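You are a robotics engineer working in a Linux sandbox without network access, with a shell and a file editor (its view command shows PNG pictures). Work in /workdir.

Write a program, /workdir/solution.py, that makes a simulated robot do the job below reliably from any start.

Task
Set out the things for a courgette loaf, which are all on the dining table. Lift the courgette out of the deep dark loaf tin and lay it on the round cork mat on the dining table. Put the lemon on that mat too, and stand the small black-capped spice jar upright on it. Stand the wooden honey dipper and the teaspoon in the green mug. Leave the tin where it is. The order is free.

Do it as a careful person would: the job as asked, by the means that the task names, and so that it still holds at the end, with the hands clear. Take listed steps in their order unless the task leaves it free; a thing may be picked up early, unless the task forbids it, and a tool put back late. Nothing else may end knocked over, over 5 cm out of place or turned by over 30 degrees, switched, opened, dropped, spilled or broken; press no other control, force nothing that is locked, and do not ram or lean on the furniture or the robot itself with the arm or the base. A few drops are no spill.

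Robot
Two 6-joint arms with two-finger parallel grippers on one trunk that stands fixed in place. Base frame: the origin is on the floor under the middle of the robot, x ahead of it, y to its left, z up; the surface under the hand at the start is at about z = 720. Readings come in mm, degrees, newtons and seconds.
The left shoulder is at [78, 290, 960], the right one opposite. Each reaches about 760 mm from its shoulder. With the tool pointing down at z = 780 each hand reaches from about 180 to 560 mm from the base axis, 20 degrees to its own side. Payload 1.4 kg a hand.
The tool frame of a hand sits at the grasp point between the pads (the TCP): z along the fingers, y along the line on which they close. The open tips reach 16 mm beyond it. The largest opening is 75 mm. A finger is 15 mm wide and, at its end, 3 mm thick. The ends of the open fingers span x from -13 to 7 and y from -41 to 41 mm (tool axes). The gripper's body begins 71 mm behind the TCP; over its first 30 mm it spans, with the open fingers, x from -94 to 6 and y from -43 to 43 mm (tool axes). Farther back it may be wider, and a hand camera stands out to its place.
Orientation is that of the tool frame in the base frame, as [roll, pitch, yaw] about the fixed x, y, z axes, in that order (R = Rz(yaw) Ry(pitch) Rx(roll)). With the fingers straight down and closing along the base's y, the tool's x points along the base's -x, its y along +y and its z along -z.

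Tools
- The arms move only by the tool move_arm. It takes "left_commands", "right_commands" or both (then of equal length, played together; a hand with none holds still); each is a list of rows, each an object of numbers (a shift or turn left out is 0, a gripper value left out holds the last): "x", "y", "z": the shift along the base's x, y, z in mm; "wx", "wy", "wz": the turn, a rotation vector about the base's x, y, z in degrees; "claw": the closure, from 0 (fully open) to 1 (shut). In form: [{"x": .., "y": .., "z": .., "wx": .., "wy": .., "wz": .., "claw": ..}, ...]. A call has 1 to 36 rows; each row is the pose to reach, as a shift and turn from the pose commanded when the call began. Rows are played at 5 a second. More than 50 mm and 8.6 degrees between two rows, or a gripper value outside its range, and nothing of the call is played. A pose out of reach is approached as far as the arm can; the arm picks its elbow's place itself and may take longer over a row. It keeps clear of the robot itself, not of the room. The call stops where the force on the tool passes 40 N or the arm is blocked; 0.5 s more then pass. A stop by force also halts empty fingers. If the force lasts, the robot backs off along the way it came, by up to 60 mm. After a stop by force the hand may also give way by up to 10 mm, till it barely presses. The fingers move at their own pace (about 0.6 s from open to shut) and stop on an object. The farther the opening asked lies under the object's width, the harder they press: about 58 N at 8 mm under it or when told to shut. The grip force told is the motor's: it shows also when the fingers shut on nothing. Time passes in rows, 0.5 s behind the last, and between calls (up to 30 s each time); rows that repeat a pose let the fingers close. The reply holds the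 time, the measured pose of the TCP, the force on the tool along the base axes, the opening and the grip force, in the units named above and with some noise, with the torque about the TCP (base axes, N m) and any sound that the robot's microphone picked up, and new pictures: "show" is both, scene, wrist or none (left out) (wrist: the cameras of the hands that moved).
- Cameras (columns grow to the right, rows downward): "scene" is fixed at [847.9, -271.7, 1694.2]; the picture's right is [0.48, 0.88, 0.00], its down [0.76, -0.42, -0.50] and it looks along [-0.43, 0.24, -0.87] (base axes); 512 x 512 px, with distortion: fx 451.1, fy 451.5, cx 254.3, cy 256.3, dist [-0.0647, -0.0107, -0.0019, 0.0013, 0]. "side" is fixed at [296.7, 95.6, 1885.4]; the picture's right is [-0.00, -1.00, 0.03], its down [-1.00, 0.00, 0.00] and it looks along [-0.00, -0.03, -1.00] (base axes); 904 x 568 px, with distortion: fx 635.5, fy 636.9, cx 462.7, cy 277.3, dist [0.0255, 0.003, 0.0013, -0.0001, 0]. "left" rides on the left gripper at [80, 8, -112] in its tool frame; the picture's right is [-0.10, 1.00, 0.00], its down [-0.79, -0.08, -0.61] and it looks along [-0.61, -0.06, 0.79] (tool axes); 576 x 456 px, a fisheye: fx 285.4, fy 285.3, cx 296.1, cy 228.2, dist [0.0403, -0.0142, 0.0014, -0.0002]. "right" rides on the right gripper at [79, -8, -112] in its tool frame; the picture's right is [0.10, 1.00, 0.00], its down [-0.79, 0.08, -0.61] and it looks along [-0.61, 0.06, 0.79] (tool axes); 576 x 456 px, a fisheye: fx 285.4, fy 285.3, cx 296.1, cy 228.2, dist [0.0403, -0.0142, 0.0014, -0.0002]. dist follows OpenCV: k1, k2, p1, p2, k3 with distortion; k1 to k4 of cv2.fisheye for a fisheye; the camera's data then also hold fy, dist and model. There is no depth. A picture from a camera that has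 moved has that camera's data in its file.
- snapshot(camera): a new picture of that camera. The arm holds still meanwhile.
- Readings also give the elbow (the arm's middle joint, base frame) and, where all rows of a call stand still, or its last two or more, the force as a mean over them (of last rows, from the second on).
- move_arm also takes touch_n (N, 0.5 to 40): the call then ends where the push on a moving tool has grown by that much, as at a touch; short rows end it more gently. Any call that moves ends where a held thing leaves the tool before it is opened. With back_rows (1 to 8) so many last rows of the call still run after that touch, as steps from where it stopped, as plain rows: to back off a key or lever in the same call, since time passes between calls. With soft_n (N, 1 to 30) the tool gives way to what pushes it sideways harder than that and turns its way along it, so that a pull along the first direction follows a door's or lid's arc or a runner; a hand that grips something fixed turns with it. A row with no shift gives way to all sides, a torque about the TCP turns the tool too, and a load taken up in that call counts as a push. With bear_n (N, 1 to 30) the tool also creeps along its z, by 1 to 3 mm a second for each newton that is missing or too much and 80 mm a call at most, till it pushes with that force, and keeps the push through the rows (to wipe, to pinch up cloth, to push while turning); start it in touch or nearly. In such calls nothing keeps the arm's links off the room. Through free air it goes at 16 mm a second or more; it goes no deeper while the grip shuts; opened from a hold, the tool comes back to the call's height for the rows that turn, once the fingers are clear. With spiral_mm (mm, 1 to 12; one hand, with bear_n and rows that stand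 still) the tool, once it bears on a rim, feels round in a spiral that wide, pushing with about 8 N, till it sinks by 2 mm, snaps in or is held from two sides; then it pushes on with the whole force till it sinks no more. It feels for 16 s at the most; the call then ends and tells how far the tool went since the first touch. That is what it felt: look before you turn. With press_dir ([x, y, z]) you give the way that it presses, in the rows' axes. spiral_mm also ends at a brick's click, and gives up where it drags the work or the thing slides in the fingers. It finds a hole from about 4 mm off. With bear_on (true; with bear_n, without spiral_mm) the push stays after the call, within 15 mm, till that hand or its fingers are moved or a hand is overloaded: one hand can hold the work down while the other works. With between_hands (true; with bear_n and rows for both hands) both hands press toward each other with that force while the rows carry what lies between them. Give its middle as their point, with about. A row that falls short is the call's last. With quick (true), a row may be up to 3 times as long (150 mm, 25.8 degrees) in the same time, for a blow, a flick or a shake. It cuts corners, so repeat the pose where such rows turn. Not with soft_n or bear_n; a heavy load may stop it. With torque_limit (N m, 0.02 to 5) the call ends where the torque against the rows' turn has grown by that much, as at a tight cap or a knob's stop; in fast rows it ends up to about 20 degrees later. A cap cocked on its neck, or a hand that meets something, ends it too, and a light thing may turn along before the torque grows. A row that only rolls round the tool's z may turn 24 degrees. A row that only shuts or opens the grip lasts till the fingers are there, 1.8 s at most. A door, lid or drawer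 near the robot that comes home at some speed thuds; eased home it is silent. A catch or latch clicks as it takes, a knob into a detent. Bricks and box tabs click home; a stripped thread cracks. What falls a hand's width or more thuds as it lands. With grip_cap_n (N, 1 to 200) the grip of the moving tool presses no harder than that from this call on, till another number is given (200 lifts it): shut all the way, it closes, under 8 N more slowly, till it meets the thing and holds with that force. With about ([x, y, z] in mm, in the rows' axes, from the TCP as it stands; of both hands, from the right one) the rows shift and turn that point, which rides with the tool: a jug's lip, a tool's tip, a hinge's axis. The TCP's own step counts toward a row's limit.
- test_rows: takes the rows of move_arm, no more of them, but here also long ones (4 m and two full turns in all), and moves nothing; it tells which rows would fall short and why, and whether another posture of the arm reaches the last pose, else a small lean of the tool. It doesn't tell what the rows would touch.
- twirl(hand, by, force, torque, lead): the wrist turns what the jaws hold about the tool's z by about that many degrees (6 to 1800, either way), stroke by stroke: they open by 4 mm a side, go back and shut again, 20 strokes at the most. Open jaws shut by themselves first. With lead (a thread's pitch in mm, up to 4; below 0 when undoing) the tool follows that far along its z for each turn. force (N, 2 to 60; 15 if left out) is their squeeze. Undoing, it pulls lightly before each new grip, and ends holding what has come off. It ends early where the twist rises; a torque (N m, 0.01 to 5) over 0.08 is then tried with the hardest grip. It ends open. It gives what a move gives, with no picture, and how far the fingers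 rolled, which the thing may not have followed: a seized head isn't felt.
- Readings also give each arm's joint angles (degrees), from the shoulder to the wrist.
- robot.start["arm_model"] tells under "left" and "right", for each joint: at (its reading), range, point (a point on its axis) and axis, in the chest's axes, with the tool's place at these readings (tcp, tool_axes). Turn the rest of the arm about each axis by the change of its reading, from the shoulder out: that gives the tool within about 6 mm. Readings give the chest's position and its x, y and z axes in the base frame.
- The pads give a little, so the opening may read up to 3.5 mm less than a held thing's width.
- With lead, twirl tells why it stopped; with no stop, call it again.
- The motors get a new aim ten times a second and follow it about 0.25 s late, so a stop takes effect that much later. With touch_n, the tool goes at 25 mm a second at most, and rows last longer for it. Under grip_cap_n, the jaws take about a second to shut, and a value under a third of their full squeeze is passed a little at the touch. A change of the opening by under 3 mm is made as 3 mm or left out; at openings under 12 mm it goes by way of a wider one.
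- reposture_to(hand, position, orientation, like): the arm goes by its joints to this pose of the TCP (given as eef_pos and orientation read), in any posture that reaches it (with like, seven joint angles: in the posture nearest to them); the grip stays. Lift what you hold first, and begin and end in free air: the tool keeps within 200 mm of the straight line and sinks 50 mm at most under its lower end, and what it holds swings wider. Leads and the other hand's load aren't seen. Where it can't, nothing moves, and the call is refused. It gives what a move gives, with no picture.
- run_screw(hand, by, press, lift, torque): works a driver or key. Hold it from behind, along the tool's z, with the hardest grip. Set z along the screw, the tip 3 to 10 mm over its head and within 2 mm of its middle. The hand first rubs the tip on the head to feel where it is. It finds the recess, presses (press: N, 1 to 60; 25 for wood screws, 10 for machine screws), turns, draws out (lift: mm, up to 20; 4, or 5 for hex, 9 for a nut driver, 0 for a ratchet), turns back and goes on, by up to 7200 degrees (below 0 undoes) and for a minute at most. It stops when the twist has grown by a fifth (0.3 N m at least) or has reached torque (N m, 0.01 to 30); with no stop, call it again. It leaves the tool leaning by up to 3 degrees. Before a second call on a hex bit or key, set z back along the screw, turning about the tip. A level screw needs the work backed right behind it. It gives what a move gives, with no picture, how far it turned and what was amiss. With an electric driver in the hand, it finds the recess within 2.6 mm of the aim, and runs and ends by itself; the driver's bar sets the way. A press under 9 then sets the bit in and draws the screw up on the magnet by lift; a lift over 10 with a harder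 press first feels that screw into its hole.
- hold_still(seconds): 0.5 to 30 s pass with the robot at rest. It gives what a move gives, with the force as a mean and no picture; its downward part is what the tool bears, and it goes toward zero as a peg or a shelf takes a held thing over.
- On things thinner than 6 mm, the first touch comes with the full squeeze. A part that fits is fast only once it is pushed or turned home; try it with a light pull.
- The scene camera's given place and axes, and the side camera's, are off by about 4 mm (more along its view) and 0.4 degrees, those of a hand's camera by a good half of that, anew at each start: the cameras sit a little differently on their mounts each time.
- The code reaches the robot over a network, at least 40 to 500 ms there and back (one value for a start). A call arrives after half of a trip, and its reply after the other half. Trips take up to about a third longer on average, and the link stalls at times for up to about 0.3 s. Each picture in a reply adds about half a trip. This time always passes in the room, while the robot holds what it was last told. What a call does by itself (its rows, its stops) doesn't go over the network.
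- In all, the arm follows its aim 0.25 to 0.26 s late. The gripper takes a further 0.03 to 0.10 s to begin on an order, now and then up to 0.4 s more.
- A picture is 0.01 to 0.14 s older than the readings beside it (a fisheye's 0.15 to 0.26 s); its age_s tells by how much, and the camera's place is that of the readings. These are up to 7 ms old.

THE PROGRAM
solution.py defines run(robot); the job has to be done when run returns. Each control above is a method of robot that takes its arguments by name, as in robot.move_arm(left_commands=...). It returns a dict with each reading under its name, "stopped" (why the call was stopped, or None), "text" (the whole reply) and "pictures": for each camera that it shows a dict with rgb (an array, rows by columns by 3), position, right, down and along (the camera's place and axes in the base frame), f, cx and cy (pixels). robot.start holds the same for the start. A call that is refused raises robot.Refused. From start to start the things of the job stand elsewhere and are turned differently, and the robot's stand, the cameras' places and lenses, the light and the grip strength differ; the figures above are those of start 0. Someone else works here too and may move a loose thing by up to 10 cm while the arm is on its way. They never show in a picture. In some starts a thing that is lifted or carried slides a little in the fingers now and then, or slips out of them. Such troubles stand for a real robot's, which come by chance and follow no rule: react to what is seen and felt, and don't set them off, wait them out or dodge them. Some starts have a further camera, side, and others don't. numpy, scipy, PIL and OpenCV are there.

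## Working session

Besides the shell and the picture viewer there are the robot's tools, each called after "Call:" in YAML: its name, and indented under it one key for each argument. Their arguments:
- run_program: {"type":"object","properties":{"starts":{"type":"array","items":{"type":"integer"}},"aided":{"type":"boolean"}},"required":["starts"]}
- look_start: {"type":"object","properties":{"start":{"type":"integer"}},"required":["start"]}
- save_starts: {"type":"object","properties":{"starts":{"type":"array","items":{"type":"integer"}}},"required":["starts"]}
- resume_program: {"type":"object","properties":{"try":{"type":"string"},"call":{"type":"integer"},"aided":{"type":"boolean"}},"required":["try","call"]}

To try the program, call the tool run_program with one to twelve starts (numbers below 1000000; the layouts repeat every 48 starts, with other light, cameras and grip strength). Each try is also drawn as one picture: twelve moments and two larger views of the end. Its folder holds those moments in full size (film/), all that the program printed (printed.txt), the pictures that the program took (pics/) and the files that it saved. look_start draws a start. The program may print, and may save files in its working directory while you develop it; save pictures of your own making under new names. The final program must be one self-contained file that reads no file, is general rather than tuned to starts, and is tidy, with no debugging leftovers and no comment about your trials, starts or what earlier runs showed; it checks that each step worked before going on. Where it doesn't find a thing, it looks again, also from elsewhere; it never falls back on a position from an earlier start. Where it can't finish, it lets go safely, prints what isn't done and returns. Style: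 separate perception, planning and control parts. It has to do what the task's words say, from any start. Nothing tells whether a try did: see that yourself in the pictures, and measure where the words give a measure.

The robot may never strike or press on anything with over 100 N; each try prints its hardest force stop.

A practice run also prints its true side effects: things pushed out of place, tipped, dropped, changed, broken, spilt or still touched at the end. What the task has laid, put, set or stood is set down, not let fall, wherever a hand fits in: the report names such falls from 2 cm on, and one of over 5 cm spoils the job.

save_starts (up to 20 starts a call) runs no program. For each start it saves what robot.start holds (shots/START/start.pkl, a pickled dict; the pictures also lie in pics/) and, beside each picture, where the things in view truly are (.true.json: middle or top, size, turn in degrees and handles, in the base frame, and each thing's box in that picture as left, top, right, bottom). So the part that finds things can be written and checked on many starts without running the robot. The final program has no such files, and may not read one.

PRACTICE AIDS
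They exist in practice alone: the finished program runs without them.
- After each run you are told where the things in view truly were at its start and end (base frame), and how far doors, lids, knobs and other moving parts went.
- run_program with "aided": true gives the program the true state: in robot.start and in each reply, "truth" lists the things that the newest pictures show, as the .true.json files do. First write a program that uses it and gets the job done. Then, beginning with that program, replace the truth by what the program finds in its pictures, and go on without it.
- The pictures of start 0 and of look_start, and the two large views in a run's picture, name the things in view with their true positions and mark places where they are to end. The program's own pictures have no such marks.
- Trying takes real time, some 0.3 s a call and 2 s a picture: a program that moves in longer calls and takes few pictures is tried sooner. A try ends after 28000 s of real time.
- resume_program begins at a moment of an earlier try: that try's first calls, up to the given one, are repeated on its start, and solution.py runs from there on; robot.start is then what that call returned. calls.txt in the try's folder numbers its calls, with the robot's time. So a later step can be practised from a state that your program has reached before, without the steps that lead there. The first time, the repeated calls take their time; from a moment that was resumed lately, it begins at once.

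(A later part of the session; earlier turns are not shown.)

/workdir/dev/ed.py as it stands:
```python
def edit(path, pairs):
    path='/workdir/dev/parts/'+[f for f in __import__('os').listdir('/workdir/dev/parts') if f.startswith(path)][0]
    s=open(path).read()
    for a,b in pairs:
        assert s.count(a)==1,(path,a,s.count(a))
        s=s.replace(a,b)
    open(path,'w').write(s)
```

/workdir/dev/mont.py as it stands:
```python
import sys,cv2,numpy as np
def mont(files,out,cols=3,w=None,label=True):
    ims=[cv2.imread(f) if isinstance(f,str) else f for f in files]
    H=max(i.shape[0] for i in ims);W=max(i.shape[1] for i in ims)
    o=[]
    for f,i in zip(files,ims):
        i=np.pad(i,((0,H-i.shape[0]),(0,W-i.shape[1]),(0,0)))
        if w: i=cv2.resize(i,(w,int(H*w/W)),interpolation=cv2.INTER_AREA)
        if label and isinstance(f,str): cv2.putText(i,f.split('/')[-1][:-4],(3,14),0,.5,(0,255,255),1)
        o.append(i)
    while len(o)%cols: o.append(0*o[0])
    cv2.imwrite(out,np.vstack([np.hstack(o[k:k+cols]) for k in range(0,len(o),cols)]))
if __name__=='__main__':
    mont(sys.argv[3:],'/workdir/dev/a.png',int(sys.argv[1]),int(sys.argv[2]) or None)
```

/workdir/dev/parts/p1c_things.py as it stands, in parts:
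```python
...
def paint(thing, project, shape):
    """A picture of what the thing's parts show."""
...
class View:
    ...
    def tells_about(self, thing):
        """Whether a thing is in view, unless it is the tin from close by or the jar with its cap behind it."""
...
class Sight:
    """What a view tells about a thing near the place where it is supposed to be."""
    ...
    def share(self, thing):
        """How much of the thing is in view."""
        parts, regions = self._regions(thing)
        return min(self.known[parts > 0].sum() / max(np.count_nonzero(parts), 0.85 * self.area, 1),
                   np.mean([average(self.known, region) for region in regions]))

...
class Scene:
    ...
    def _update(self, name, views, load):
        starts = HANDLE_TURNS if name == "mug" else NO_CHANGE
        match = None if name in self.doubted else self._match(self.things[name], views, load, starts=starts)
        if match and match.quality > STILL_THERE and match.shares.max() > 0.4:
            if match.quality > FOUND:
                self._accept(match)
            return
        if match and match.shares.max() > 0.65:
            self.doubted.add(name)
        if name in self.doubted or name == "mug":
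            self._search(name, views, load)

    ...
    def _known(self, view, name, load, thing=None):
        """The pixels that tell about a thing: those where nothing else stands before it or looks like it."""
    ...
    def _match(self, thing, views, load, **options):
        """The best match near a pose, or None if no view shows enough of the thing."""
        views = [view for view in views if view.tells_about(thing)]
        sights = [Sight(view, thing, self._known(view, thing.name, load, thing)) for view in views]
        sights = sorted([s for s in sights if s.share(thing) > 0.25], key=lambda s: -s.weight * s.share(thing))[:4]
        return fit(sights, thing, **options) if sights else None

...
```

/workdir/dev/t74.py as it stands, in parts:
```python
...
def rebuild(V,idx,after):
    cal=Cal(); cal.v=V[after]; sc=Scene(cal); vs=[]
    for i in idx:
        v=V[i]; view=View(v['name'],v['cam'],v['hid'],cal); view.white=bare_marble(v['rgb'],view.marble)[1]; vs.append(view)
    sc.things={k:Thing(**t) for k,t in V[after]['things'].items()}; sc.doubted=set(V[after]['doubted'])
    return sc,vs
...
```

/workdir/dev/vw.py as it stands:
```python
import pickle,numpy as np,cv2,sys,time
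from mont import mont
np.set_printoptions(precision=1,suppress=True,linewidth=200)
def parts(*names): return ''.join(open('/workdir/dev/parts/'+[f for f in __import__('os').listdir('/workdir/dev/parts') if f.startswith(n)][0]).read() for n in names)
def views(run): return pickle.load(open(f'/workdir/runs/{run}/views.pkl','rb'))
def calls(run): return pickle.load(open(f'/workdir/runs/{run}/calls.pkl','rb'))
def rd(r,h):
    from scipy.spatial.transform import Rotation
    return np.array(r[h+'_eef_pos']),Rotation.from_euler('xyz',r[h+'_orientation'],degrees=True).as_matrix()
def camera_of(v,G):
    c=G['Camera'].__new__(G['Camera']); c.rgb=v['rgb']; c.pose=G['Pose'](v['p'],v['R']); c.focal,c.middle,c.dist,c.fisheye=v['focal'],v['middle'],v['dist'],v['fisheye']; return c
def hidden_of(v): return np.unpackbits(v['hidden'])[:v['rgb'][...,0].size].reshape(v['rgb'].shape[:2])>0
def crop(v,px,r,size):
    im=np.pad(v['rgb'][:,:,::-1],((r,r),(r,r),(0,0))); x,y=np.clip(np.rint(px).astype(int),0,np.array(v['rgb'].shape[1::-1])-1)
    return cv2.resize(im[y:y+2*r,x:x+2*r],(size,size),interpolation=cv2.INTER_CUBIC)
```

Call:
run_program:
  starts: [100,101,102,103,104,105,106,107]
  aided: false

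```text
start 100: the program ran to its end; ended at 321 s after 154 calls; force stops 0; side effects: none; picture: runs/022_start100/film.png
truly, at the start (base frame, mm): courgette middle [420.0, 60.0, 747.0], turned -90.0 degrees; round place mat middle [560.0, -280.0, 723.0], turned -90.0 degrees; lemon middle [308.0, -224.0, 748.0], turned 31.0 degrees; jar of cinnamon middle [639.0, -31.0, 762.0], turned -31.0 degrees; honey dipper middle [432.0, 275.0, 732.0], turned 79.0 degrees; stoneware mug middle [635.0, 184.0, 764.0], turned 74.0 degrees; teaspoon middle [262.0, 80.0, 727.0], turned 94.0 degrees; loaf tin middle [420.0, 60.0, 755.0], turned -90.0 degrees
truly, at the end (base frame, mm): courgette middle [565.0, -352.0, 749.0], turned -164.0 degrees; round place mat middle [560.0, -280.0, 723.0], turned -90.0 degrees; lemon middle [484.0, -234.0, 754.0], turned 33.0 degrees; jar of cinnamon middle [614.0, -205.0, 768.0], turned -21.0 degrees; honey dipper middle [642.0, 160.0, 786.0], turned -168.0 degrees; stoneware mug middle [635.0, 184.0, 764.0], turned 74.0 degrees; teaspoon middle [636.0, 156.0, 783.0], turned 115.0 degrees
calls 154 views 57 cpu 51

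start 101: the program ran to its end; ended at 330 s after 177 calls; force stops 0; side effects: none; picture: runs/022_start101/film.png
truly, at the start (base frame, mm): courgette middle [470.0, 10.0, 747.0], turned -90.0 degrees; round place mat middle [610.0, -330.0, 723.0], turned -90.0 degrees; lemon middle [315.0, -217.0, 748.0], turned 104.0 degrees; jar of cinnamon middle [586.0, -83.0, 762.0], turned -49.0 degrees; honey dipper middle [474.0, 268.0, 732.0], turned 88.0 degrees; stoneware mug middle [646.0, 95.0, 764.0], turned 5.0 degrees; teaspoon middle [305.0, -50.0, 727.0], turned 100.0 degrees; loaf tin middle [470.0, 10.0, 755.0], turned -90.0 degrees
truly, at the end (base frame, mm): courgette middle [587.0, -375.0, 749.0], turned -180.0 degrees; round place mat middle [610.0, -330.0, 723.0], turned -90.0 degrees; lemon middle [535.0, -265.0, 754.0], turned 77.0 degrees; jar of cinnamon middle [637.0, -258.0, 768.0], turned -58.0 degrees; honey dipper middle [625.0, 79.0, 786.0], turned 128.0 degrees; stoneware mug middle [646.0, 95.0, 764.0], turned 5.0 degrees; teaspoon middle [623.0, 84.0, 782.0], turned 60.0 degrees
c137 v47 SETBACK a move was stopped: stopped in row 7 (left hand): the held thing left the tool; the commanded pose is now the measured one
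c137 v47 SETBACK it slipped from the fingers
calls 177 views 62 cpu 56

start 102: the program ran to its end; ended at 314 s after 162 calls; force stops 0; side effects: none; picture: runs/022_start102/film.png
truly, at the start (base frame, mm): courgette middle [320.0, 160.0, 747.0], turned -90.0 degrees; round place mat middle [460.0, -180.0, 723.0], turned -90.0 degrees; lemon middle [207.0, -127.0, 748.0], turned 0.0 degrees; jar of cinnamon middle [528.0, 46.0, 762.0], turned 107.0 degrees; honey dipper middle [400.0, 341.0, 732.0], turned 170.0 degrees; stoneware mug middle [541.0, 193.0, 764.0], turned -87.0 degrees; teaspoon middle [178.0, 180.0, 727.0], turned -101.0 degrees; loaf tin middle [320.0, 160.0, 755.0], turned -90.0 degrees
truly, at the end (base frame, mm): courgette middle [463.0, -250.0, 749.0], turned 180.0 degrees; round place mat middle [460.0, -180.0, 723.0], turned -90.0 degrees; lemon middle [388.0, -127.0, 754.0], turned -72.0 degrees; jar of cinnamon middle [512.0, -107.0, 768.0], turned 94.0 degrees; honey dipper middle [550.0, 200.0, 788.0], turned 166.0 degrees; stoneware mug middle [541.0, 193.0, 764.0], turned -87.0 degrees; teaspoon middle [565.0, 209.0, 792.0], turned 152.0 degrees
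c127 v45 SETBACK there is no room for the hand
calls 162 views 60 cpu 59

start 103: the program ran to its end; ended at 354 s after 174 calls; force stops 0; side effects: none; picture: runs/022_start103/film.png
truly, at the start (base frame, mm): courgette middle [420.0, 60.0, 747.0], turned -90.0 degrees; round place mat middle [560.0, -280.0, 723.0], turned -90.0 degrees; lemon middle [277.0, -209.0, 748.0], turned 96.0 degrees; jar of cinnamon middle [641.0, -55.0, 762.0], turned -123.0 degrees; honey dipper middle [582.0, 273.0, 732.0], turned 167.0 degrees; stoneware mug middle [716.0, 174.0, 764.0], turned 8.0 degrees; teaspoon middle [274.0, 20.0, 727.0], turned 67.0 degrees; loaf tin middle [420.0, 60.0, 755.0], turned -90.0 degrees
truly, at the end (base frame, mm): courgette middle [562.0, -351.0, 749.0], turned -166.0 degrees; round place mat middle [560.0, -280.0, 723.0], turned -90.0 degrees; lemon middle [496.0, -225.0, 754.0], turned 123.0 degrees; jar of cinnamon middle [614.0, -208.0, 768.0], turned -29.0 degrees; honey dipper middle [705.0, 161.0, 786.0], turned 161.0 degrees; stoneware mug middle [716.0, 174.0, 764.0], turned 8.0 degrees; teaspoon middle [724.0, 167.0, 792.0], turned 142.0 degrees
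c77 v29 SETBACK a move was stopped: stopped in row 6 (right hand): the held thing left the tool; the commanded pose is now the measured one
calls 174 views 64 cpu 60

start 104: the program ran to its end; ended at 288 s after 156 calls; force stops 0; side effects: none; picture: runs/022_start104/film.png
truly, at the start (base frame, mm): courgette middle [420.0, 160.0, 747.0], turned -90.0 degrees; round place mat middle [560.0, -180.0, 723.0], turned -90.0 degrees; lemon middle [264.0, 23.0, 748.0], turned 97.0 degrees; jar of cinnamon middle [551.0, 43.0, 762.0], turned -103.0 degrees; honey dipper middle [561.0, 368.0, 732.0], turned 16.0 degrees; stoneware mug middle [647.0, 239.0, 764.0], turned -147.0 degrees; teaspoon middle [312.0, 170.0, 727.0], turned 85.0 degrees; loaf tin middle [420.0, 160.0, 755.0], turned -90.0 degrees
truly, at the end (base frame, mm): courgette middle [568.0, -223.0, 749.0], turned -135.0 degrees; round place mat middle [560.0, -180.0, 723.0], turned -90.0 degrees; lemon middle [484.0, -134.0, 754.0], turned 77.0 degrees; jar of cinnamon middle [609.0, -83.0, 768.0], turned -121.0 degrees; honey dipper middle [662.0, 260.0, 786.0], turned -114.0 degrees; stoneware mug middle [647.0, 239.0, 764.0], turned -147.0 degrees; teaspoon middle [657.0, 238.0, 783.0], turned 40.0 degrees
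calls 156 views 57 cpu 55

start 105: the program ran to its end; ended at 384 s after 168 calls; force stops 0; side effects: none; picture: runs/022_start105/film.png
truly, at the start (base frame, mm): courgette middle [370.0, 160.0, 747.0], turned -90.0 degrees; round place mat middle [510.0, -180.0, 723.0], turned -90.0 degrees; lemon middle [208.0, -3.0, 748.0], turned -50.0 degrees; jar of cinnamon middle [488.0, 46.0, 762.0], turned 78.0 degrees; honey dipper middle [412.0, 414.0, 732.0], turned 31.0 degrees; stoneware mug middle [564.0, 322.0, 764.0], turned 79.0 degrees; teaspoon middle [238.0, 156.0, 727.0], turned -94.0 degrees; loaf tin middle [370.0, 160.0, 755.0], turned -90.0 degrees
truly, at the end (base frame, mm): courgette middle [515.0, -251.0, 749.0], turned -165.0 degrees; round place mat middle [510.0, -180.0, 723.0], turned -90.0 degrees; lemon middle [443.0, -106.0, 754.0], turned -89.0 degrees; jar of cinnamon middle [560.0, -108.0, 768.0], turned 59.0 degrees; honey dipper middle [561.0, 291.0, 786.0], turned 140.0 degrees; stoneware mug middle [564.0, 322.0, 764.0], turned 79.0 degrees; teaspoon middle [578.0, 290.0, 791.0], turned 128.0 degrees
c131 v47 SETBACK a move was stopped: stopped in row 4 (left hand): the held thing left the tool; the commanded pose is now the measured one
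c131 v47 SETBACK it slipped from the fingers
calls 168 views 62 cpu 59

start 106: the program ran to its end; ended at 483 s after 247 calls; force stops 0; side effects: none; picture: runs/022_start106/film.png
truly, at the start (base frame, mm): courgette middle [370.0, 60.0, 747.0], turned -90.0 degrees; round place mat middle [510.0, -280.0, 723.0], turned -90.0 degrees; lemon middle [241.0, -97.0, 748.0], turned -120.0 degrees; jar of cinnamon middle [522.0, -61.0, 762.0], turned 180.0 degrees; honey dipper middle [369.0, 287.0, 732.0], turned 56.0 degrees; stoneware mug middle [604.0, 142.0, 764.0], turned 75.0 degrees; teaspoon middle [212.0, 58.0, 727.0], turned -72.0 degrees; loaf tin middle [370.0, 60.0, 755.0], turned -90.0 degrees
truly, at the end (base frame, mm): courgette middle [509.0, -352.0, 749.0], turned -165.0 degrees; round place mat middle [510.0, -280.0, 723.0], turned -90.0 degrees; lemon middle [442.0, -231.0, 754.0], turned -165.0 degrees; jar of cinnamon middle [560.0, -209.0, 768.0], turned 4.0 degrees; honey dipper middle [598.0, 111.0, 785.0], turned 53.0 degrees; stoneware mug middle [604.0, 142.0, 764.0], turned 75.0 degrees; teaspoon middle [606.0, 123.0, 794.0], turned 147.0 degrees
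c76 v27 SETBACK the fingers didn't get it
c211 v78 SETBACK it has moved too far in the fingers
c212 v78 SETBACK a move was stopped: stopped in row 1 (left hand): the held thing left the tool; the commanded pose is now the measured one
c212 v78 SETBACK it slipped from the fingers
calls 247 views 93 cpu 87

start 107: the program ran to its end; ended at 273 s after 158 calls; force stops 0; side effects: none; picture: runs/022_start107/film.png
truly, at the start (base frame, mm): courgette middle [420.0, 110.0, 747.0], turned -90.0 degrees; round place mat middle [560.0, -230.0, 723.0], turned -90.0 degrees; lemon middle [314.0, -184.0, 748.0], turned -2.0 degrees; jar of cinnamon middle [564.0, 58.0, 762.0], turned -159.0 degrees; honey dipper middle [460.0, 372.0, 732.0], turned -4.0 degrees; stoneware mug middle [650.0, 188.0, 764.0], turned 0.0 degrees; teaspoon middle [290.0, 77.0, 727.0], turned 60.0 degrees; loaf tin middle [420.0, 110.0, 755.0], turned -90.0 degrees
truly, at the end (base frame, mm): courgette middle [561.0, -303.0, 749.0], turned -165.0 degrees; round place mat middle [560.0, -230.0, 723.0], turned -90.0 degrees; lemon middle [485.0, -181.0, 754.0], turned -47.0 degrees; jar of cinnamon middle [612.0, -156.0, 768.0], turned -172.0 degrees; honey dipper middle [639.0, 174.0, 783.0], turned 149.0 degrees; stoneware mug middle [650.0, 188.0, 764.0], turned 0.0 degrees; teaspoon middle [650.0, 186.0, 786.0], turned 133.0 degrees
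c151 v53 SETBACK a move was stopped: stopped in row 8 (left hand): the held thing left the tool; the commanded pose is now the measured one
calls 158 views 57 cpu 53
```

View /workdir/runs/022_start106/film.png

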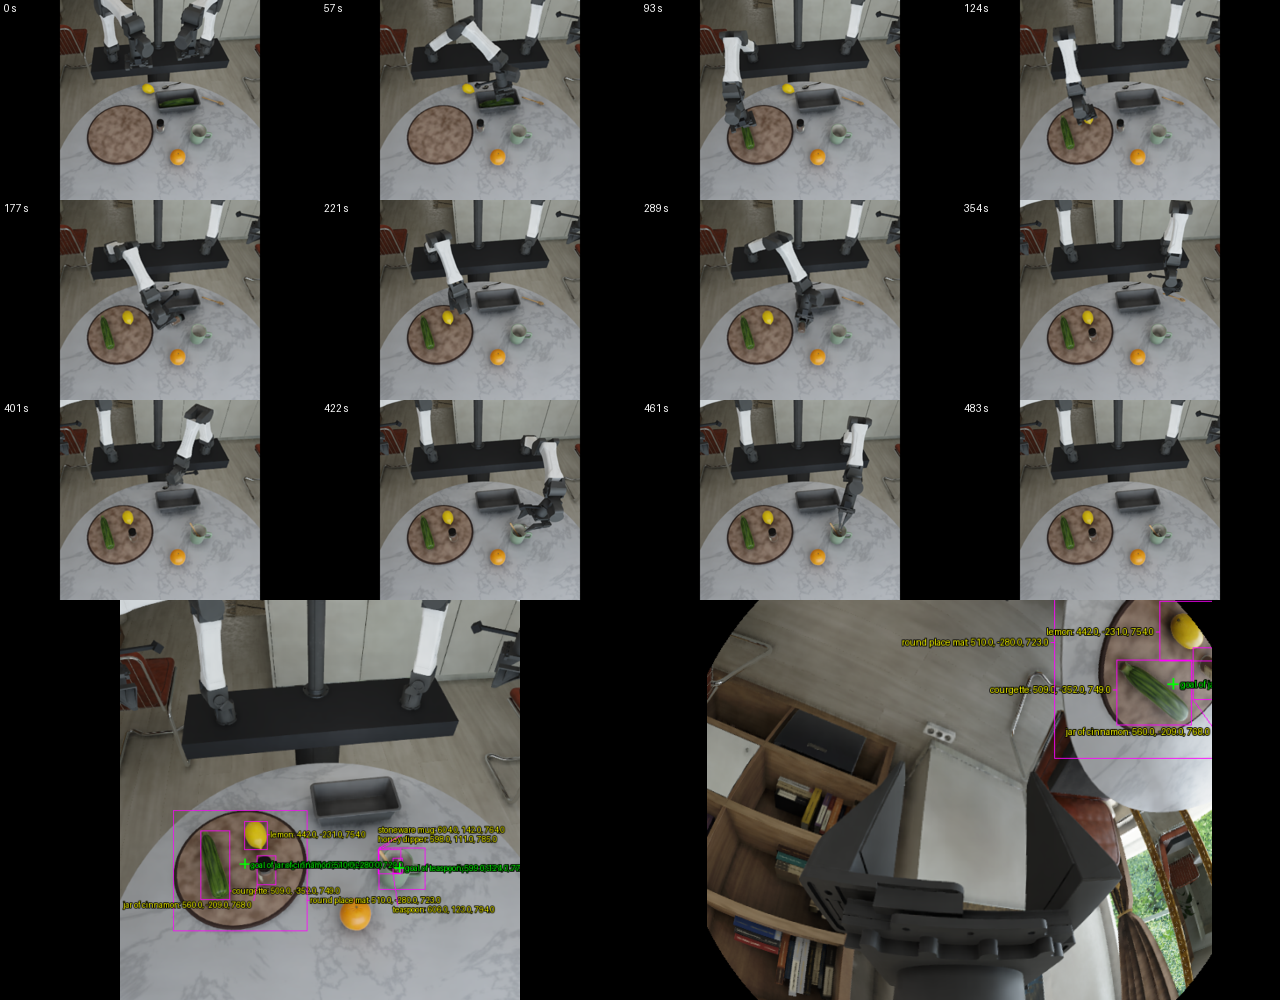

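```bash
cd /workdir/runs; ls 022_start106 022_start106/film | head -50; cat 022_start106/log.txt | cut -c1-200 | sed -n 1,200p
```

```text
022_start106:
calls.pkl
calls.txt
film
film.png
log.txt
pics
printed.txt
solution.py
views.pkl

022_start106/film:
00_0s.png
01_57s.png
02_93s.png
03_124s.png
04_177s.png
05_221s.png
06_289s.png
07_354s.png
08_401s.png
09_422s.png
10_461s.png
11_483s.png
c4 v0   visit left [540. 260. 720.]
c6 v1   visit left [400.  60. 720.]
c8 v2   visit left [270. 200. 720.]
c11 v3   visit right [ 500. -160.  720.]
c13 v4   visit right [470.  60. 720.]
c15 v5   visit right [270. -20. 720.]
c16 v6   look
c16 v6 courgette right grasps 487 spots 760 cost 3.3 hold [-8.4 -0.1  3.1] axis [ 97.8  -0.  -20.6] open 60.0
c18 v7   look right
c19 v7   miss [ 1.8 -0.7  1.6]
c20 v8   look right
c21 v8   miss [ 0.8 -0.7  1.6]
c22 v8   no registration
c22 v9   look right
c23 v9   gripped 42.0 12.9
c25 v9   miss [-0.  -0.9 -1.7]
c27 v11   look right scene
c27 v11   load courgette [10.2  0.  -1.9] [ 97.8  -0.  -20.6] width 42.0 z 822.5 869.5
c27 v11   place 760 [ 510.6 -360.4  749.5] [-96.6 -25.9   0. ]
c30 v13   look right scene
c30 v13   load courgette [10.2  0.  -1.9] [ 97.8  -0.  -20.6] width 42.0 z 764.4 811.4
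c37 v13   landed None [-1.6  0.1 -0.4] [8.7, 0.5, -2.7]
c41 v15   look right scene
c41 v15 lemon right grasps 498 spots 1034 cost 1.0 hold [-6.5  0.3 -1.7] axis [-98.6  -0.   16.9] open 75.0
c43 v16   look right
c45 v16   miss [1.3 1.3 0.8]
c46 v17   look right
c47 v17   miss [ 1.2  1.1 -0.5]
c48 v18   look right
c49 v18   gripped 54.8 7.2
c50 v18   miss [-1.1  1.3 -2.5]
c52 v20   look right scene
c52 v20   load lemon [-10.6   0.   -2.1] [-98.6  -0.   16.9] width 54.8 z 767.9 825.5
c52 v20   place 1034 [ 438.2 -239.9  754.8] [96.6 25.9  0. ]
c55 v22   look right scene
c55 v22   load lemon [-10.6   0.   -2.1] [-98.6  -0.   16.9] width 54.8 z 770.9 828.5
c62 v22   landed None [-1.   0.6  0.9] [-1.4, -1.2, -2.3]
c66 v24   look right scene
c66 v24 jar right grasps 500 spots 840 cost 0.2 hold [-0.2 -0.   8.9] axis [ 37.4   0.  -92.8] open 75.0
c68 v25   look right
c70 v25   miss [-1.4 -0.4  1.2]
c71 v26   look right
c74 v26   miss [-0.5 -1.2  0.3]
c75 v27   look right
c76 v27   gripped 0.2 0.0
c76 v27 SETBACK the fingers didn't get it
c79 v27   visit right [522.8 -69.8 762.5]
c81 v29   look right scene
c81 v29 jar right grasps 500 spots 840 cost inf
c82 v29 jar left grasps 500 spots 840 cost inf
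c82 v29 jar right grasps 500 spots 2158 cost 21.7 hold [-6.6  0.4  3.3] axis [91.4 -0.  40.6] open 65.4
c84 v30   look right
c87 v30   miss [ 1.3 -0.1  2.1]
c88 v31   look right
c90 v31   miss [-0.6 -0.3  2.7]
c91 v32   look right
c92 v32   gripped 43.5 16.3
c94 v32   miss [0.2 1.  0.4]
c96 v34   look right scene
c96 v34   load jar [ 2.8 -0.   3.4] [91.4 -0.  40.6] width 43.5 z 764.1 808.1
c96 v34   place 840 none
c98 v36   look right scene
c98 v36   load jar [ 2.8 -0.   3.4] [91.4 -0.  40.6] width 43.5 z 764.2 808.2
c98 v36   place 2150 [ 300. -150.  742.] [-100.    0.    0.]
c101 v38   look right scene
c101 v38   load jar [ 2.8 -0.   3.4] [91.4 -0.  40.6] width 43.5 z 763.7 807.7
c108 v38   landed None [ 0.2 -1.8 -0.3] [-2.0, -0.5, -0.4]
c112 v40   look right scene
c112 v40 jar right grasps 500 spots 864 cost inf
c113 v40 jar left grasps 399 spots 864 cost inf
c113 v40 jar right grasps 500 spots 1919 cost 15.1 hold [-0.6  1.6  6.9] axis [ 99.1   0.  -13.6] open 72.7
c115 v41   look right
c117 v41   miss [-0.3  0.3 -0.2]
c118 v42   look right
c120 v42   miss [ 1.6 -1.2  0.2]
c121 v43   look right
c122 v43   gripped 43.5 15.8
c123 v43   miss [-0.6  0.3  0.2]
c125 v45   look right scene
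c125 v45   load jar [-1.5 -0.   7.2] [ 99.1   0.  -13.6] width 43.5 z 764.7 808.7
c125 v45   place 864 none
c127 v47   look right scene
c127 v47   load jar [-1.5 -0.   7.2] [ 99.1   0.  -13.6] width 43.5 z 764.8 808.8
c127 v47   place 2152 [510. -60. 742.] [-96.6  25.9   0. ]
c130 v49   look right scene
c130 v49   load jar [-1.5 -0.   7.2] [ 99.1   0.  -13.6] width 43.5 z 757.6 801.6
c137 v49   landed None [-0.9  0.7 -0.6] [-3.2, -1.2, 0.8]
c141 v51   look right scene
c141 v51 jar right grasps 252 spots 840 cost 3.6 hold [ 1.1  0.  -0.2] axis [ 71.3  -0.  -70.1] open 73.0
c143 v51   no registration
c143 v52   look right
c145 v52   miss [-0.7  1.8  2.1]
c146 v52   no registration
c146 v53   look right
c147 v53   miss [0.5 0.3 1.8]
c148 v53   no registration
c148 v54   look right
c149 v54   gripped 43.5 15.5
c151 v54   miss [2.2 0.2 0.8]
c152 v54   no registration
c153 v56   look right scene
c153 v56   load jar [-0.4  0.  -1. ] [ 71.3  -0.  -70.1] width 43.5 z 764.0 808.0
c153 v56   place 816 [ 558.2 -215.6  768.5] [  0.   0. 100.]
c156 v58   look right scene
c156 v58   load jar [-0.4  0.  -1. ] [ 71.3  -0.  -70.1] width 43.5 z 759.7 845.7
c163 v58   landed None [ 2.4 -0.3  0.6] [6.8, 4.8, -2.5]
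c167 v60   look right scene
c169 v60 dipper left grasps 500 spots 6912 cost 3.1 hold [-48.5  -0.4  11.2] axis [-95.7  -0.   29.1] open 44.3
c171 v61   look left
c172 v61   miss [ 1.  -1.6 -1.5]
c173 v62   look left
c175 v62   miss [0.6 0.1 2. ]
c176 v63   look left
c178 v63   gripped 7.8 10.9
c180 v63   miss [ 0.1  0.2 -1.2]
c182 v65   look left scene
c182 v65   load dipper [-41.2  -0.   25.5] [-95.7  -0.   29.1] width 7.8 z 765.9 790.2
c182 v65   place 6912 [596.  108.4 791.9] [ 18.7  32.4 -92.7]
c185 v67   look left scene
c185 v67   load dipper [-41.2  -0.   25.5] [-95.7  -0.   29.1] width 7.8 z 831.4 962.7
c185 v67   in hand  head moved [0. 0. 0.]
c187 v67   miss [-0.5  0.2  2.2]
c190 v69   look left scene
c190 v69   load dipper [-41.2  -0.   25.5] [-95.7  -0.   29.1] width 7.8 z 783.6 915.1
c192 v69   stood [3.5 2.5 2.7] [-8.6, -2.0, 0.3]
c195 v69   visit left [591.9 102.3 784.8]
c197 v71   in mug dipper [ 41.9  39.3 -81.8]
c197 v71   look left scene
c197 v71 spoon left grasps 500 spots 6912 cost 11.9 hold [-30.2   4.   12. ] axis [-98.   -0.   19.8] open 20.0
c199 v71   no registration
c199 v72   look left
c200 v72   miss [ 0.9 -0.7  1.2]
c201 v72   no registration
c201 v73   look left
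c202 v73   miss [ 1.8 -1.2  0.1]
c203 v73   no registration
c203 v74   look left
c205 v74   gripped 6.2 39.2
c206 v74   miss [ 3.  -2.5  4.3]
c207 v74   no registration
c208 v76   look left scene
c208 v76   load spoon [-27.4  -0.   19.8] [-98.   -0.   19.8] width 6.2 z 759.3 780.7
c208 v76   place 6912 [589.5 103.1 801.9] [  0.   37.5 -92.7]
c211 v78   look left scene
c211 v78   load spoon [-27.4  -0.   19.8] [-98.   -0.   19.8] width 6.2 z 834.1 965.4
c211 v78   in hand  head moved [ -1.2  -3.3 -29.7]
c211 v78 SETBACK it has moved too far in the fingers
c212 v78   says stopped in row 1 (left hand): the held thing left the tool; the commanded pose is now the measured one
c212 v78 SETBACK a move was stopped: stopped in row 1 (left hand): the held thing left the tool; the commanded pose is now the measured one
c212 v78 SETBACK it slipped from the fingers
c215 v78   visit left [597.7  96.9 726.7]
c217 v80   look left scene
c217 v80 spoon left grasps 500 spots 6912 cost 2.7 hold [-22.3   0.4  10.7] axis [95.5  0.  29.6] open 37.1
c219 v81   look left
c220 v81   miss [-0.7  0.1 -1.8]
c221 v82   look left
c222 v82   miss [ 0.8 -0.2 -0.2]
c223 v83   look left
c225 v83   gripped 8.0 8.7
c227 v83   miss [-1.  -1.1 -1.2]
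c229 v85   look left scene
c229 v85   load spoon [18.8 -0.  17.7] [95.5  0.  29.6] width 8.0 z 765.2 786.6
c229 v85   place 6912 [606.7 112.1 793.9] [-25.3  14.6 -95.6]
c232 v87   look left scene
c232 v87   load spoon [18.8 -0.  17.7] [95.5  0.  29.6] width 8.0 z 831.8 967.0
c232 v87   in hand unchanged head moved [0. 0. 0.]
c234 v87   miss [-1.   1.3 -2.4]
c237 v89   look left scene
c237 v89   load spoon [18.8 -0.  17.7] [95.5  0.  29.6] width 8.0 z 788.0 923.3
c239 v89   stood [2.3 1.6 6.1] [-0.2, 0.3, -2.8]
c242 v89   visit left [614.4 107.8 784.8]
c244 v91   in mug spoon [ 29.7  49.2 -81.8]
c244 v91   look left scene
c247 v92   look scene
```

```bash
cd /workdir/dev; cat t36.py; python3 t36.py 022_start106 "[24,25,26,27,28,29,76,78,80]" 3 420
```

```text
from data import *
run=sys.argv[1]; V=views(run); idx=eval(sys.argv[2])
ims=[]
for i in idx:
    im=V[i]['rgb'][:,:,::-1].copy(); cv2.putText(im,f"{i} {V[i]['name']}",(3,18),0,.6,(0,255,255),2); ims.append(im)
mont(ims,'a.png',int(sys.argv[3]) if len(sys.argv)>3 else 4,int(sys.argv[4]) if len(sys.argv)>4 else 500)
```

View /workdir/dev/a.png

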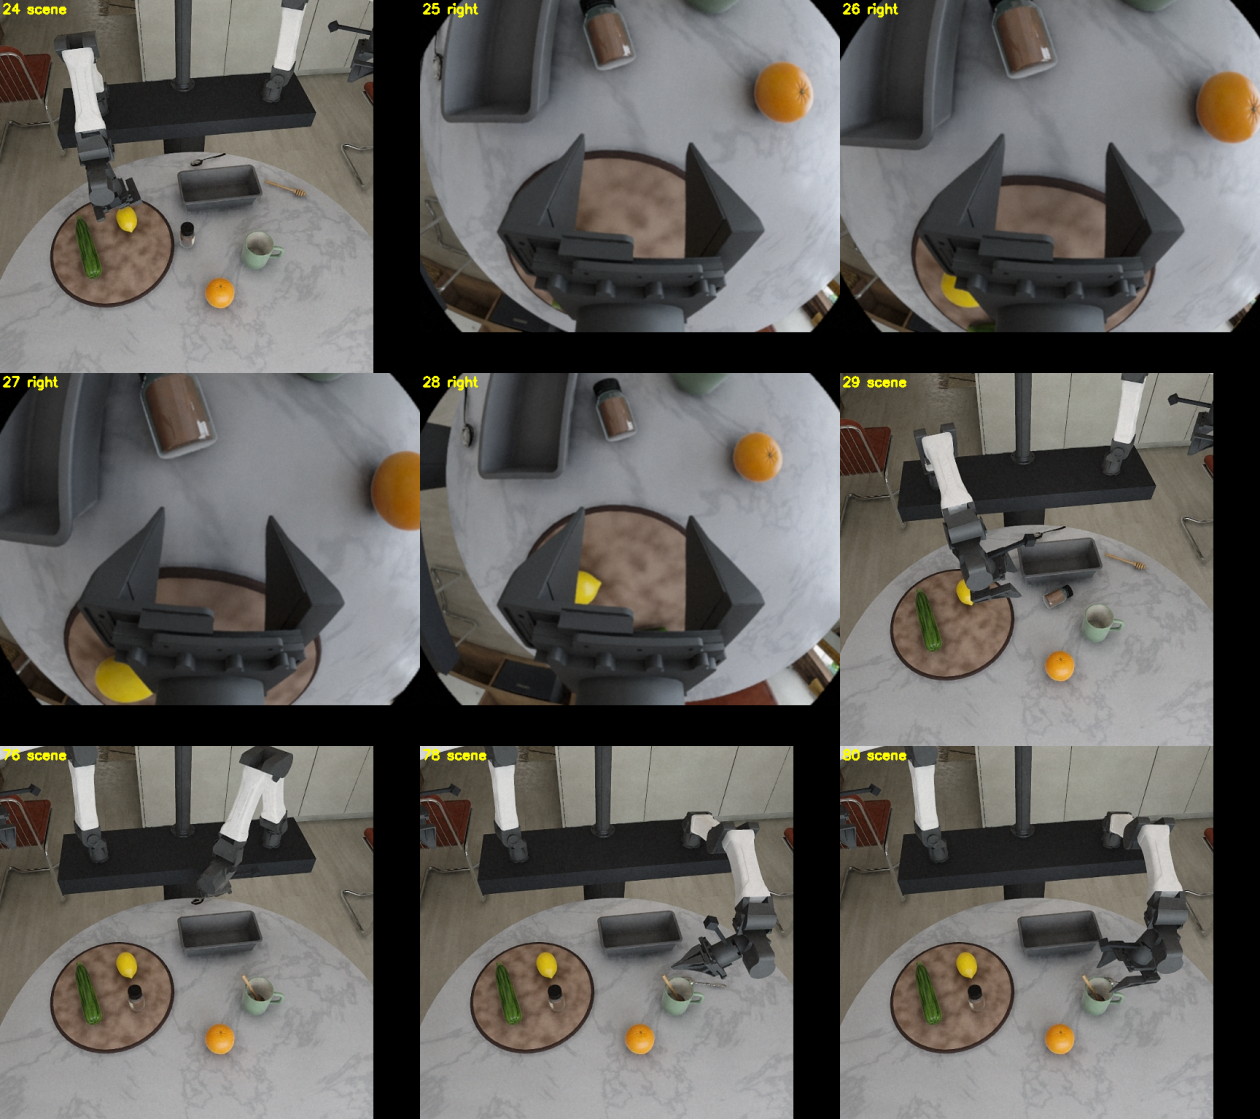

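```bash
cd /workdir/dev; cat t74.py; cat data.py; cat t77.py
```

```text
# spoon search at layout 0
from data import *
exec(parts('p0','p1a','p1b','p1c_th'))
cv2.setNumThreads(1)
class Cal:
    v=None
    def part(s,k): return s.v[k]
    def edge_room(s,xy): return s.v['table'][2]-length(xy-s.v['table'][:2])
def rebuild(V,idx,after):
    cal=Cal(); cal.v=V[after]; sc=Scene(cal); vs=[]
    for i in idx:
        v=V[i]; view=View(v['name'],v['cam'],v['hid'],cal); view.white=bare_marble(v['rgb'],view.marble)[1]; vs.append(view)
    sc.things={k:Thing(**t) for k,t in V[after]['things'].items()}; sc.doubted=set(V[after]['doubted'])
    return sc,vs
if __name__=='__main__':
  ims=[]
  for run,sets in (('016_start0',[(range(7),7),([12,13],14),([18,19],20),([30,31],32),([100,101],100)]),('016_start48',[(range(7),7),([12,13],14),([18,19],20),([30,31],32)])):
    V=labelled(run,globals())
    for idx,after in sets:
        sc,vs=rebuild(V,idx,after); true=V[0]['true']['spoon']
        known=[sc._known(view,'spoon',None) for view in vs]
        gs=guesses('spoon',vs,known,sc.calibration.part('table'))
        near=[g for g in gs if length(g.centre-true.centre)<40]
        m=sc._match(true,vs,None,starts=SCATTER)
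        print(run,list(idx),'guesses',len(gs),[(g.centre[:2]-true.centre[:2],round(float(azimuth(g.axis)))) for g in near],*(() if m is None else ('q %.2f'%m.quality,m.shares*100,m.thing.centre-true.centre,'room',sc._has_room(m.thing,8))))
        if m:
            s=m.sights[0]; im=s.camera.rgb[:,:,::-1].copy(); im[~s.known,0]=200; p=paint(m.thing,s.camera.project,im.shape)
            im=cv2.resize(im,(420,420),interpolation=cv2.INTER_NEAREST); cs,_=cv2.findContours(cv2.resize((p>0).astype(np.uint8),(420,420),interpolation=cv2.INTER_NEAREST),0,1); cv2.drawContours(im,cs,-1,(0,255,255),1); ims.append(im)
  mont(ims,'a.png',5,400)
"""Labelled views for perception work."""
from vw import *
import glob,os
NAMES={'courgette':'courgette','round place mat':'mat','lemon':'lemon','jar of cinnamon':'jar','honey dipper':'dipper','stoneware mug':'mug','teaspoon':'spoon','loaf tin':'tin','orange':'orange'}
RUNS=sorted([os.path.basename(d) for d in glob.glob('/workdir/runs/01[01]_*')],key=lambda d:int(d.split('start')[1]))
def labelled(run,G):
    """views with v['true'] = {name: Thing} for things at rest on a level surface, v['other'] = names held or in mug"""
    V=views(run); st,C=calls(run); known={NAMES[t['name']]:t for t in st['truth']}; mat0=np.array(known['mat']['centre'][:2])
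    heading,standing,lying=G['heading'],G['standing'],G['lying']
    for v in V:
        known.update({NAMES[t['name']]:t for t in v['truth']}); shift=np.append(v['mat']-mat0,0)
        held=[a['load']['name'] for a in v['arms'].values() if a['load']]; v['true']={}; v['other']={}; v['listed']=[NAMES[t['name']] for t in v['truth']]; v['held']=held
        for n,t in known.items():
            c=np.array(t['centre'])+shift; z=720 if t['foot_top_z'][0]<722 else 724 if n=='courgette' and c[1]>-60 else 726
            if n in held or n in('spoon','dipper') and t['foot_top_z'][1]>770 or c[2]<700: v['other'][n]=(c,t)
            elif n=='mug': v['true'][n]=standing(n,c-19.5*heading(t['yaw']),t['yaw'])
            elif n in('mat','orange') or n=='jar' and t['tilt']<20: v['true'][n]=standing(n,c,0.0,z)
            else: v['true'][n]=lying(n,c,t['yaw'],z)
        v['true'].setdefault('tin',lying('tin',v['true']['mat'].centre[:2]+[-140,340],-90.))
        v['true'].setdefault('orange',standing('orange',v['true']['tin'].centre[:2]+[330,-60]))
        v['cam']=camera_of(v,G); v['hid']=hidden_of(v)
    return V
# overlay the believed things on views
from t74 import *
run=sys.argv[1]; V=labelled(run,globals()); ims=[]
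for i in eval(sys.argv[2]):
    v=V[i]; im=v['rgb'][:,:,::-1].copy(); things=V[min(i+int(sys.argv[3]) if len(sys.argv)>3 else i,len(V)-1)]['things']
    for n,t in things.items():
        if n=='mat': continue
        th=Thing(**t)
        if (th.centre-v['p'])@v['R'][:,2]<0: continue
        cs,_=cv2.findContours((paint(th,v['cam'].project,im.shape)>0).astype(np.uint8),0,1); cv2.drawContours(im,cs,-1,(0,255,255),1)
    px=v['cam'].project(circle(v['table'],v['table'][2],720,200)[0])
    for p in px[v['cam'].shows(px)]: cv2.circle(im,(int(p[0]),int(p[1])),1,(0,0,255),-1)
    cv2.putText(im,f"{i} {v['name']} {v['registered']}",(3,18),0,.6,(0,255,255),2); ims.append(im)
mont(ims,'a.png',3,640)
```

```bash
cd /workdir/dev; cat vw.py; cat > t78.py <<'E'
# why a displaced jar was not doubted
from t74 import *
def plain(run):
    V=views(run)
    for v in V: v['cam']=camera_of(v,globals()); v['hid']=hidden_of(v)
    return V
if __name__=='__main__':
  run=sys.argv[1]; name=sys.argv[2]; V=plain(run); ims=[]
  for i in eval(sys.argv[3]):
    sc,vs=rebuild(V,[i],i); th=sc.things[name]
    m=sc._match(th,vs,None)
    print(i,'tells',vs[0].tells_about(th),th.centre,*(() if m is None else ('q %.2f'%m.quality,m.shares*100,m.thing.centre-th.centre)))
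    s=Sight(vs[0],th,sc._known(vs[0],name,None,th)); im=s.camera.rgb[:,:,::-1].copy(); im[~s.known,0]=200; p=paint(th,s.camera.project,im.shape)
    print('   share',s.share(th))
    im=cv2.resize(im,(420,420),interpolation=cv2.INTER_NEAREST); cs,_=cv2.findContours(cv2.resize((p>0).astype(np.uint8),(420,420),interpolation=cv2.INTER_NEAREST),0,1); cv2.drawContours(im,cs,-1,(0,255,255),1); ims.append(im)
  mont(ims,'a.png',4,400)
E
python3 t78.py 022_start106 jar "[25,26,27]"
```

```text
import pickle,numpy as np,cv2,sys,time
from mont import mont
np.set_printoptions(precision=1,suppress=True,linewidth=200)
def parts(*names): return ''.join(open('/workdir/dev/parts/'+[f for f in __import__('os').listdir('/workdir/dev/parts') if f.startswith(n)][0]).read() for n in names)
def views(run): return pickle.load(open(f'/workdir/runs/{run}/views.pkl','rb'))
def calls(run): return pickle.load(open(f'/workdir/runs/{run}/calls.pkl','rb'))
def rd(r,h):
    from scipy.spatial.transform import Rotation
    return np.array(r[h+'_eef_pos']),Rotation.from_euler('xyz',r[h+'_orientation'],degrees=True).as_matrix()
def camera_of(v,G):
    c=G['Camera'].__new__(G['Camera']); c.rgb=v['rgb']; c.pose=G['Pose'](v['p'],v['R']); c.focal,c.middle,c.dist,c.fisheye=v['focal'],v['middle'],v['dist'],v['fisheye']; return c
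def hidden_of(v): return np.unpackbits(v['hidden'])[:v['rgb'][...,0].size].reshape(v['rgb'].shape[:2])>0
def crop(v,px,r,size):
    im=np.pad(v['rgb'][:,:,::-1],((r,r),(r,r),(0,0))); x,y=np.clip(np.rint(px).astype(int),0,np.array(v['rgb'].shape[1::-1])-1)
    return cv2.resize(im[y:y+2*r,x:x+2*r],(size,size),interpolation=cv2.INTER_CUBIC)
25 tells True [522.8 -69.8 762.5] q 0.17 [54.] [ -5.7 -15.1   0. ]
   share 0.9537091988130564
26 tells True [522.8 -69.8 762.5] q 0.16 [57.8] [ -6.3 -10.7   0. ]
   share 0.7316620241411328
27 tells True [522.8 -69.8 762.5] q 0.19 [7.5] [  4.6 -19.5   0. ]
   share 0.5424621461487821
```

View /workdir/dev/a.png

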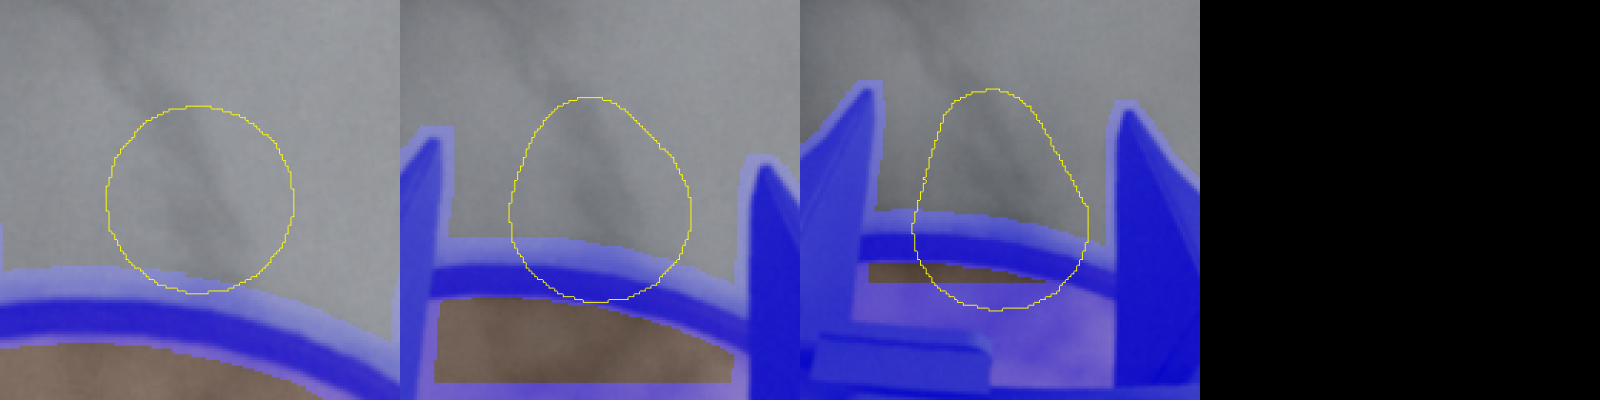

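```bash
cd /workdir/dev; python3 - <<'E'
from ed import edit
edit('p1c_th',[("""        if match and match.shares.max() > 0.65:
            self.doubted.add(name)
""","""        if match and max(sight.share(self.things[name]) for sight in match.sights) > 0.65:
            self.doubted.add(name)
""")])
E
cat > ends.py <<'E'
# montage of the last film frame of every start of a run
import sys,glob,cv2,numpy as np
from mont import mont
ims=[]
for d in sorted(glob.glob(f'/workdir/runs/{sys.argv[1]}_*'),key=lambda d:int(d.split('start')[1])):
    f=sorted(glob.glob(d+'/film/*.png'))[-1]; im=cv2.imread(f); h,w=im.shape[:2]
    im=im[int(.33*h):int(.93*h),int(.05*w):int(.9*w)]; im=cv2.resize(im,None,fx=1.5,fy=1.5,interpolation=cv2.INTER_CUBIC)
    cv2.putText(im,d.split('_')[-1],(3,22),0,.8,(0,255,255),2); ims.append(im)
rows=[ims[i:i+3]+[np.zeros_like(ims[0])]*(3-len(ims[i:i+3])) for i in range(0,len(ims),3)]
cv2.imwrite('a.png',np.vstack([np.hstack(r) for r in rows]))
E
python3 ends.py 022; for s in 101 103 105 107 102; do echo == $s; grep -n -B6 -A8 SETBACK ../runs/022_start$s/log.txt | cut -c1-170; done
```

```text
== 101
82-c130 v46   look left
83-c133 v46   miss [-0.5 -0.6  2.1]
84-c134 v46   no registration
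85-c134 v47   look left
86-c136 v47   gripped 7.0 17.8
87-c137 v47   says stopped in row 7 (left hand): the held thing left the tool; the commanded pose is now the measured one
88:c137 v47 SETBACK a move was stopped: stopped in row 7 (left hand): the held thing left the tool; the commanded pose is now the measured one
89:c137 v47 SETBACK it slipped from the fingers
90-c141 v47   visit right [306.3 -45.1 726.7]
91-c143 v49   look right scene
92-c144 v49 spoon left grasps 500 spots 6912 cost 3.5 hold [-15.5  -0.1   9.4] axis [99.9 -0.   5.2] open 36.4
93-c146 v50   look left
94-c149 v50   miss [-1.1  0.6 -3.3]
95-c150 v50   no registration
96-c150 v51   look left
97-c152 v51   miss [-1.4 -0.2  1.2]
== 103
45-c72 v27   gripped 43.4 16.3
46-c74 v27   miss [-0.4  0.2 -2.5]
47-c76 v29   look right scene
48-c76 v29   load jar [-8.7  0.  -3.7] [-75.3  -0.  -65.8] width 43.4 z 766.2 851.8
49-c76 v29   place 840 [ 607.2 -207.9  768.5] [  0.   0. 100.]
50-c77 v29   says stopped in row 6 (right hand): the held thing left the tool; the commanded pose is now the measured one
51:c77 v29 SETBACK a move was stopped: stopped in row 6 (right hand): the held thing left the tool; the commanded pose is now the measured one
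52-c80 v29   visit right [ 625.5 -178.9  768.5]
53-c82 v31   look right scene
54-c82 v31 jar right grasps 500 spots 888 cost 7.7 hold [-10.4  -5.2  12.4] axis [-84.2  -0.  -54. ] open 69.2
55-c85 v32   look right
56-c86 v32   miss [-1.8 -0.   0.3]
57-c87 v33   look right
58-c88 v33   miss [-1.  -0.5  0.5]
59-c89 v34   look right
== 105
80-c124 v45   miss [-1.6 -0.7  0.8]
81-c125 v46   look left
82-c126 v46   miss [1.3 0.9 0.5]
83-c127 v47   look left
84-c129 v47   gripped 6.7 39.0
85-c131 v47   says stopped in row 4 (left hand): the held thing left the tool; the commanded pose is now the measured one
86:c131 v47 SETBACK a move was stopped: stopped in row 4 (left hand): the held thing left the tool; the commanded pose is now the measured one
87:c131 v47 SETBACK it slipped from the fingers
88-c134 v47   visit left [239.8 158.8 726.7]
89-c136 v49   look left scene
90-c136 v49 spoon left grasps 251 spots 6912 cost 4.3 hold [-37.1   1.5  12.1] axis [84.7 -0.  53.2] open 33.1
91-c138 v49   no registration
92-c138 v50   look left
93-c139 v50   miss [0.9 0.4 0.1]
94-c140 v50   no registration
95-c140 v51   look left
== 107
91-c145 v51   load spoon [27.6  0.  15.4] [99.7  0.   8.2] width 7.6 z 828.7 967.3
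92-c145 v51   in hand  head moved [-0.  -7.1 -3.6]
93-c147 v51   miss [-0.2 -0.1  1.5]
94-c150 v53   look left scene
95-c150 v53   load spoon [27.6 -2.2 14.3] [99.6 -7.   4.7] width 7.6 z 786.1 924.0
96-c151 v53   says stopped in row 8 (left hand): the held thing left the tool; the commanded pose is now the measured one
97:c151 v53 SETBACK a move was stopped: stopped in row 8 (left hand): the held thing left the tool; the commanded pose is now the measured one
98-c154 v53   visit left [644.1 174.7 784.8]
99-c156 v55   in mug spoon [-48.9  24.4 -83.7]
100-c156 v55   look left scene
101-c158 v56   look scene
== 102
73-c122 v42   visit left [554.7 204.1 784.8]
74-c124 v44   in mug dipper [-52.9  13.7 -83.7]
75-c124 v44   look left scene
76-c124 v44 spoon left grasps 98 spots 6912 cost 9.4 hold [-29.7   4.4  13.1] axis [100.    0.   -0.4] open 29.0
77-c127 v44   no registration
78-c127 v45   look left
79:c127 v45 SETBACK there is no room for the hand
80-c129 v45   visit left [176.8 181.6 726.7]
81-c131 v47   look left scene
82-c131 v47 spoon left grasps 4 spots 6912 cost 9.9 hold [-30.2   4.8  13. ] axis [100.    0.   -2.6] open 25.7
83-c133 v47   no registration
84-c133 v48   look left
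85-c134 v48   miss [0.2 0.2 1.5]
86-c135 v48   no registration
87-c135 v49   look left
```

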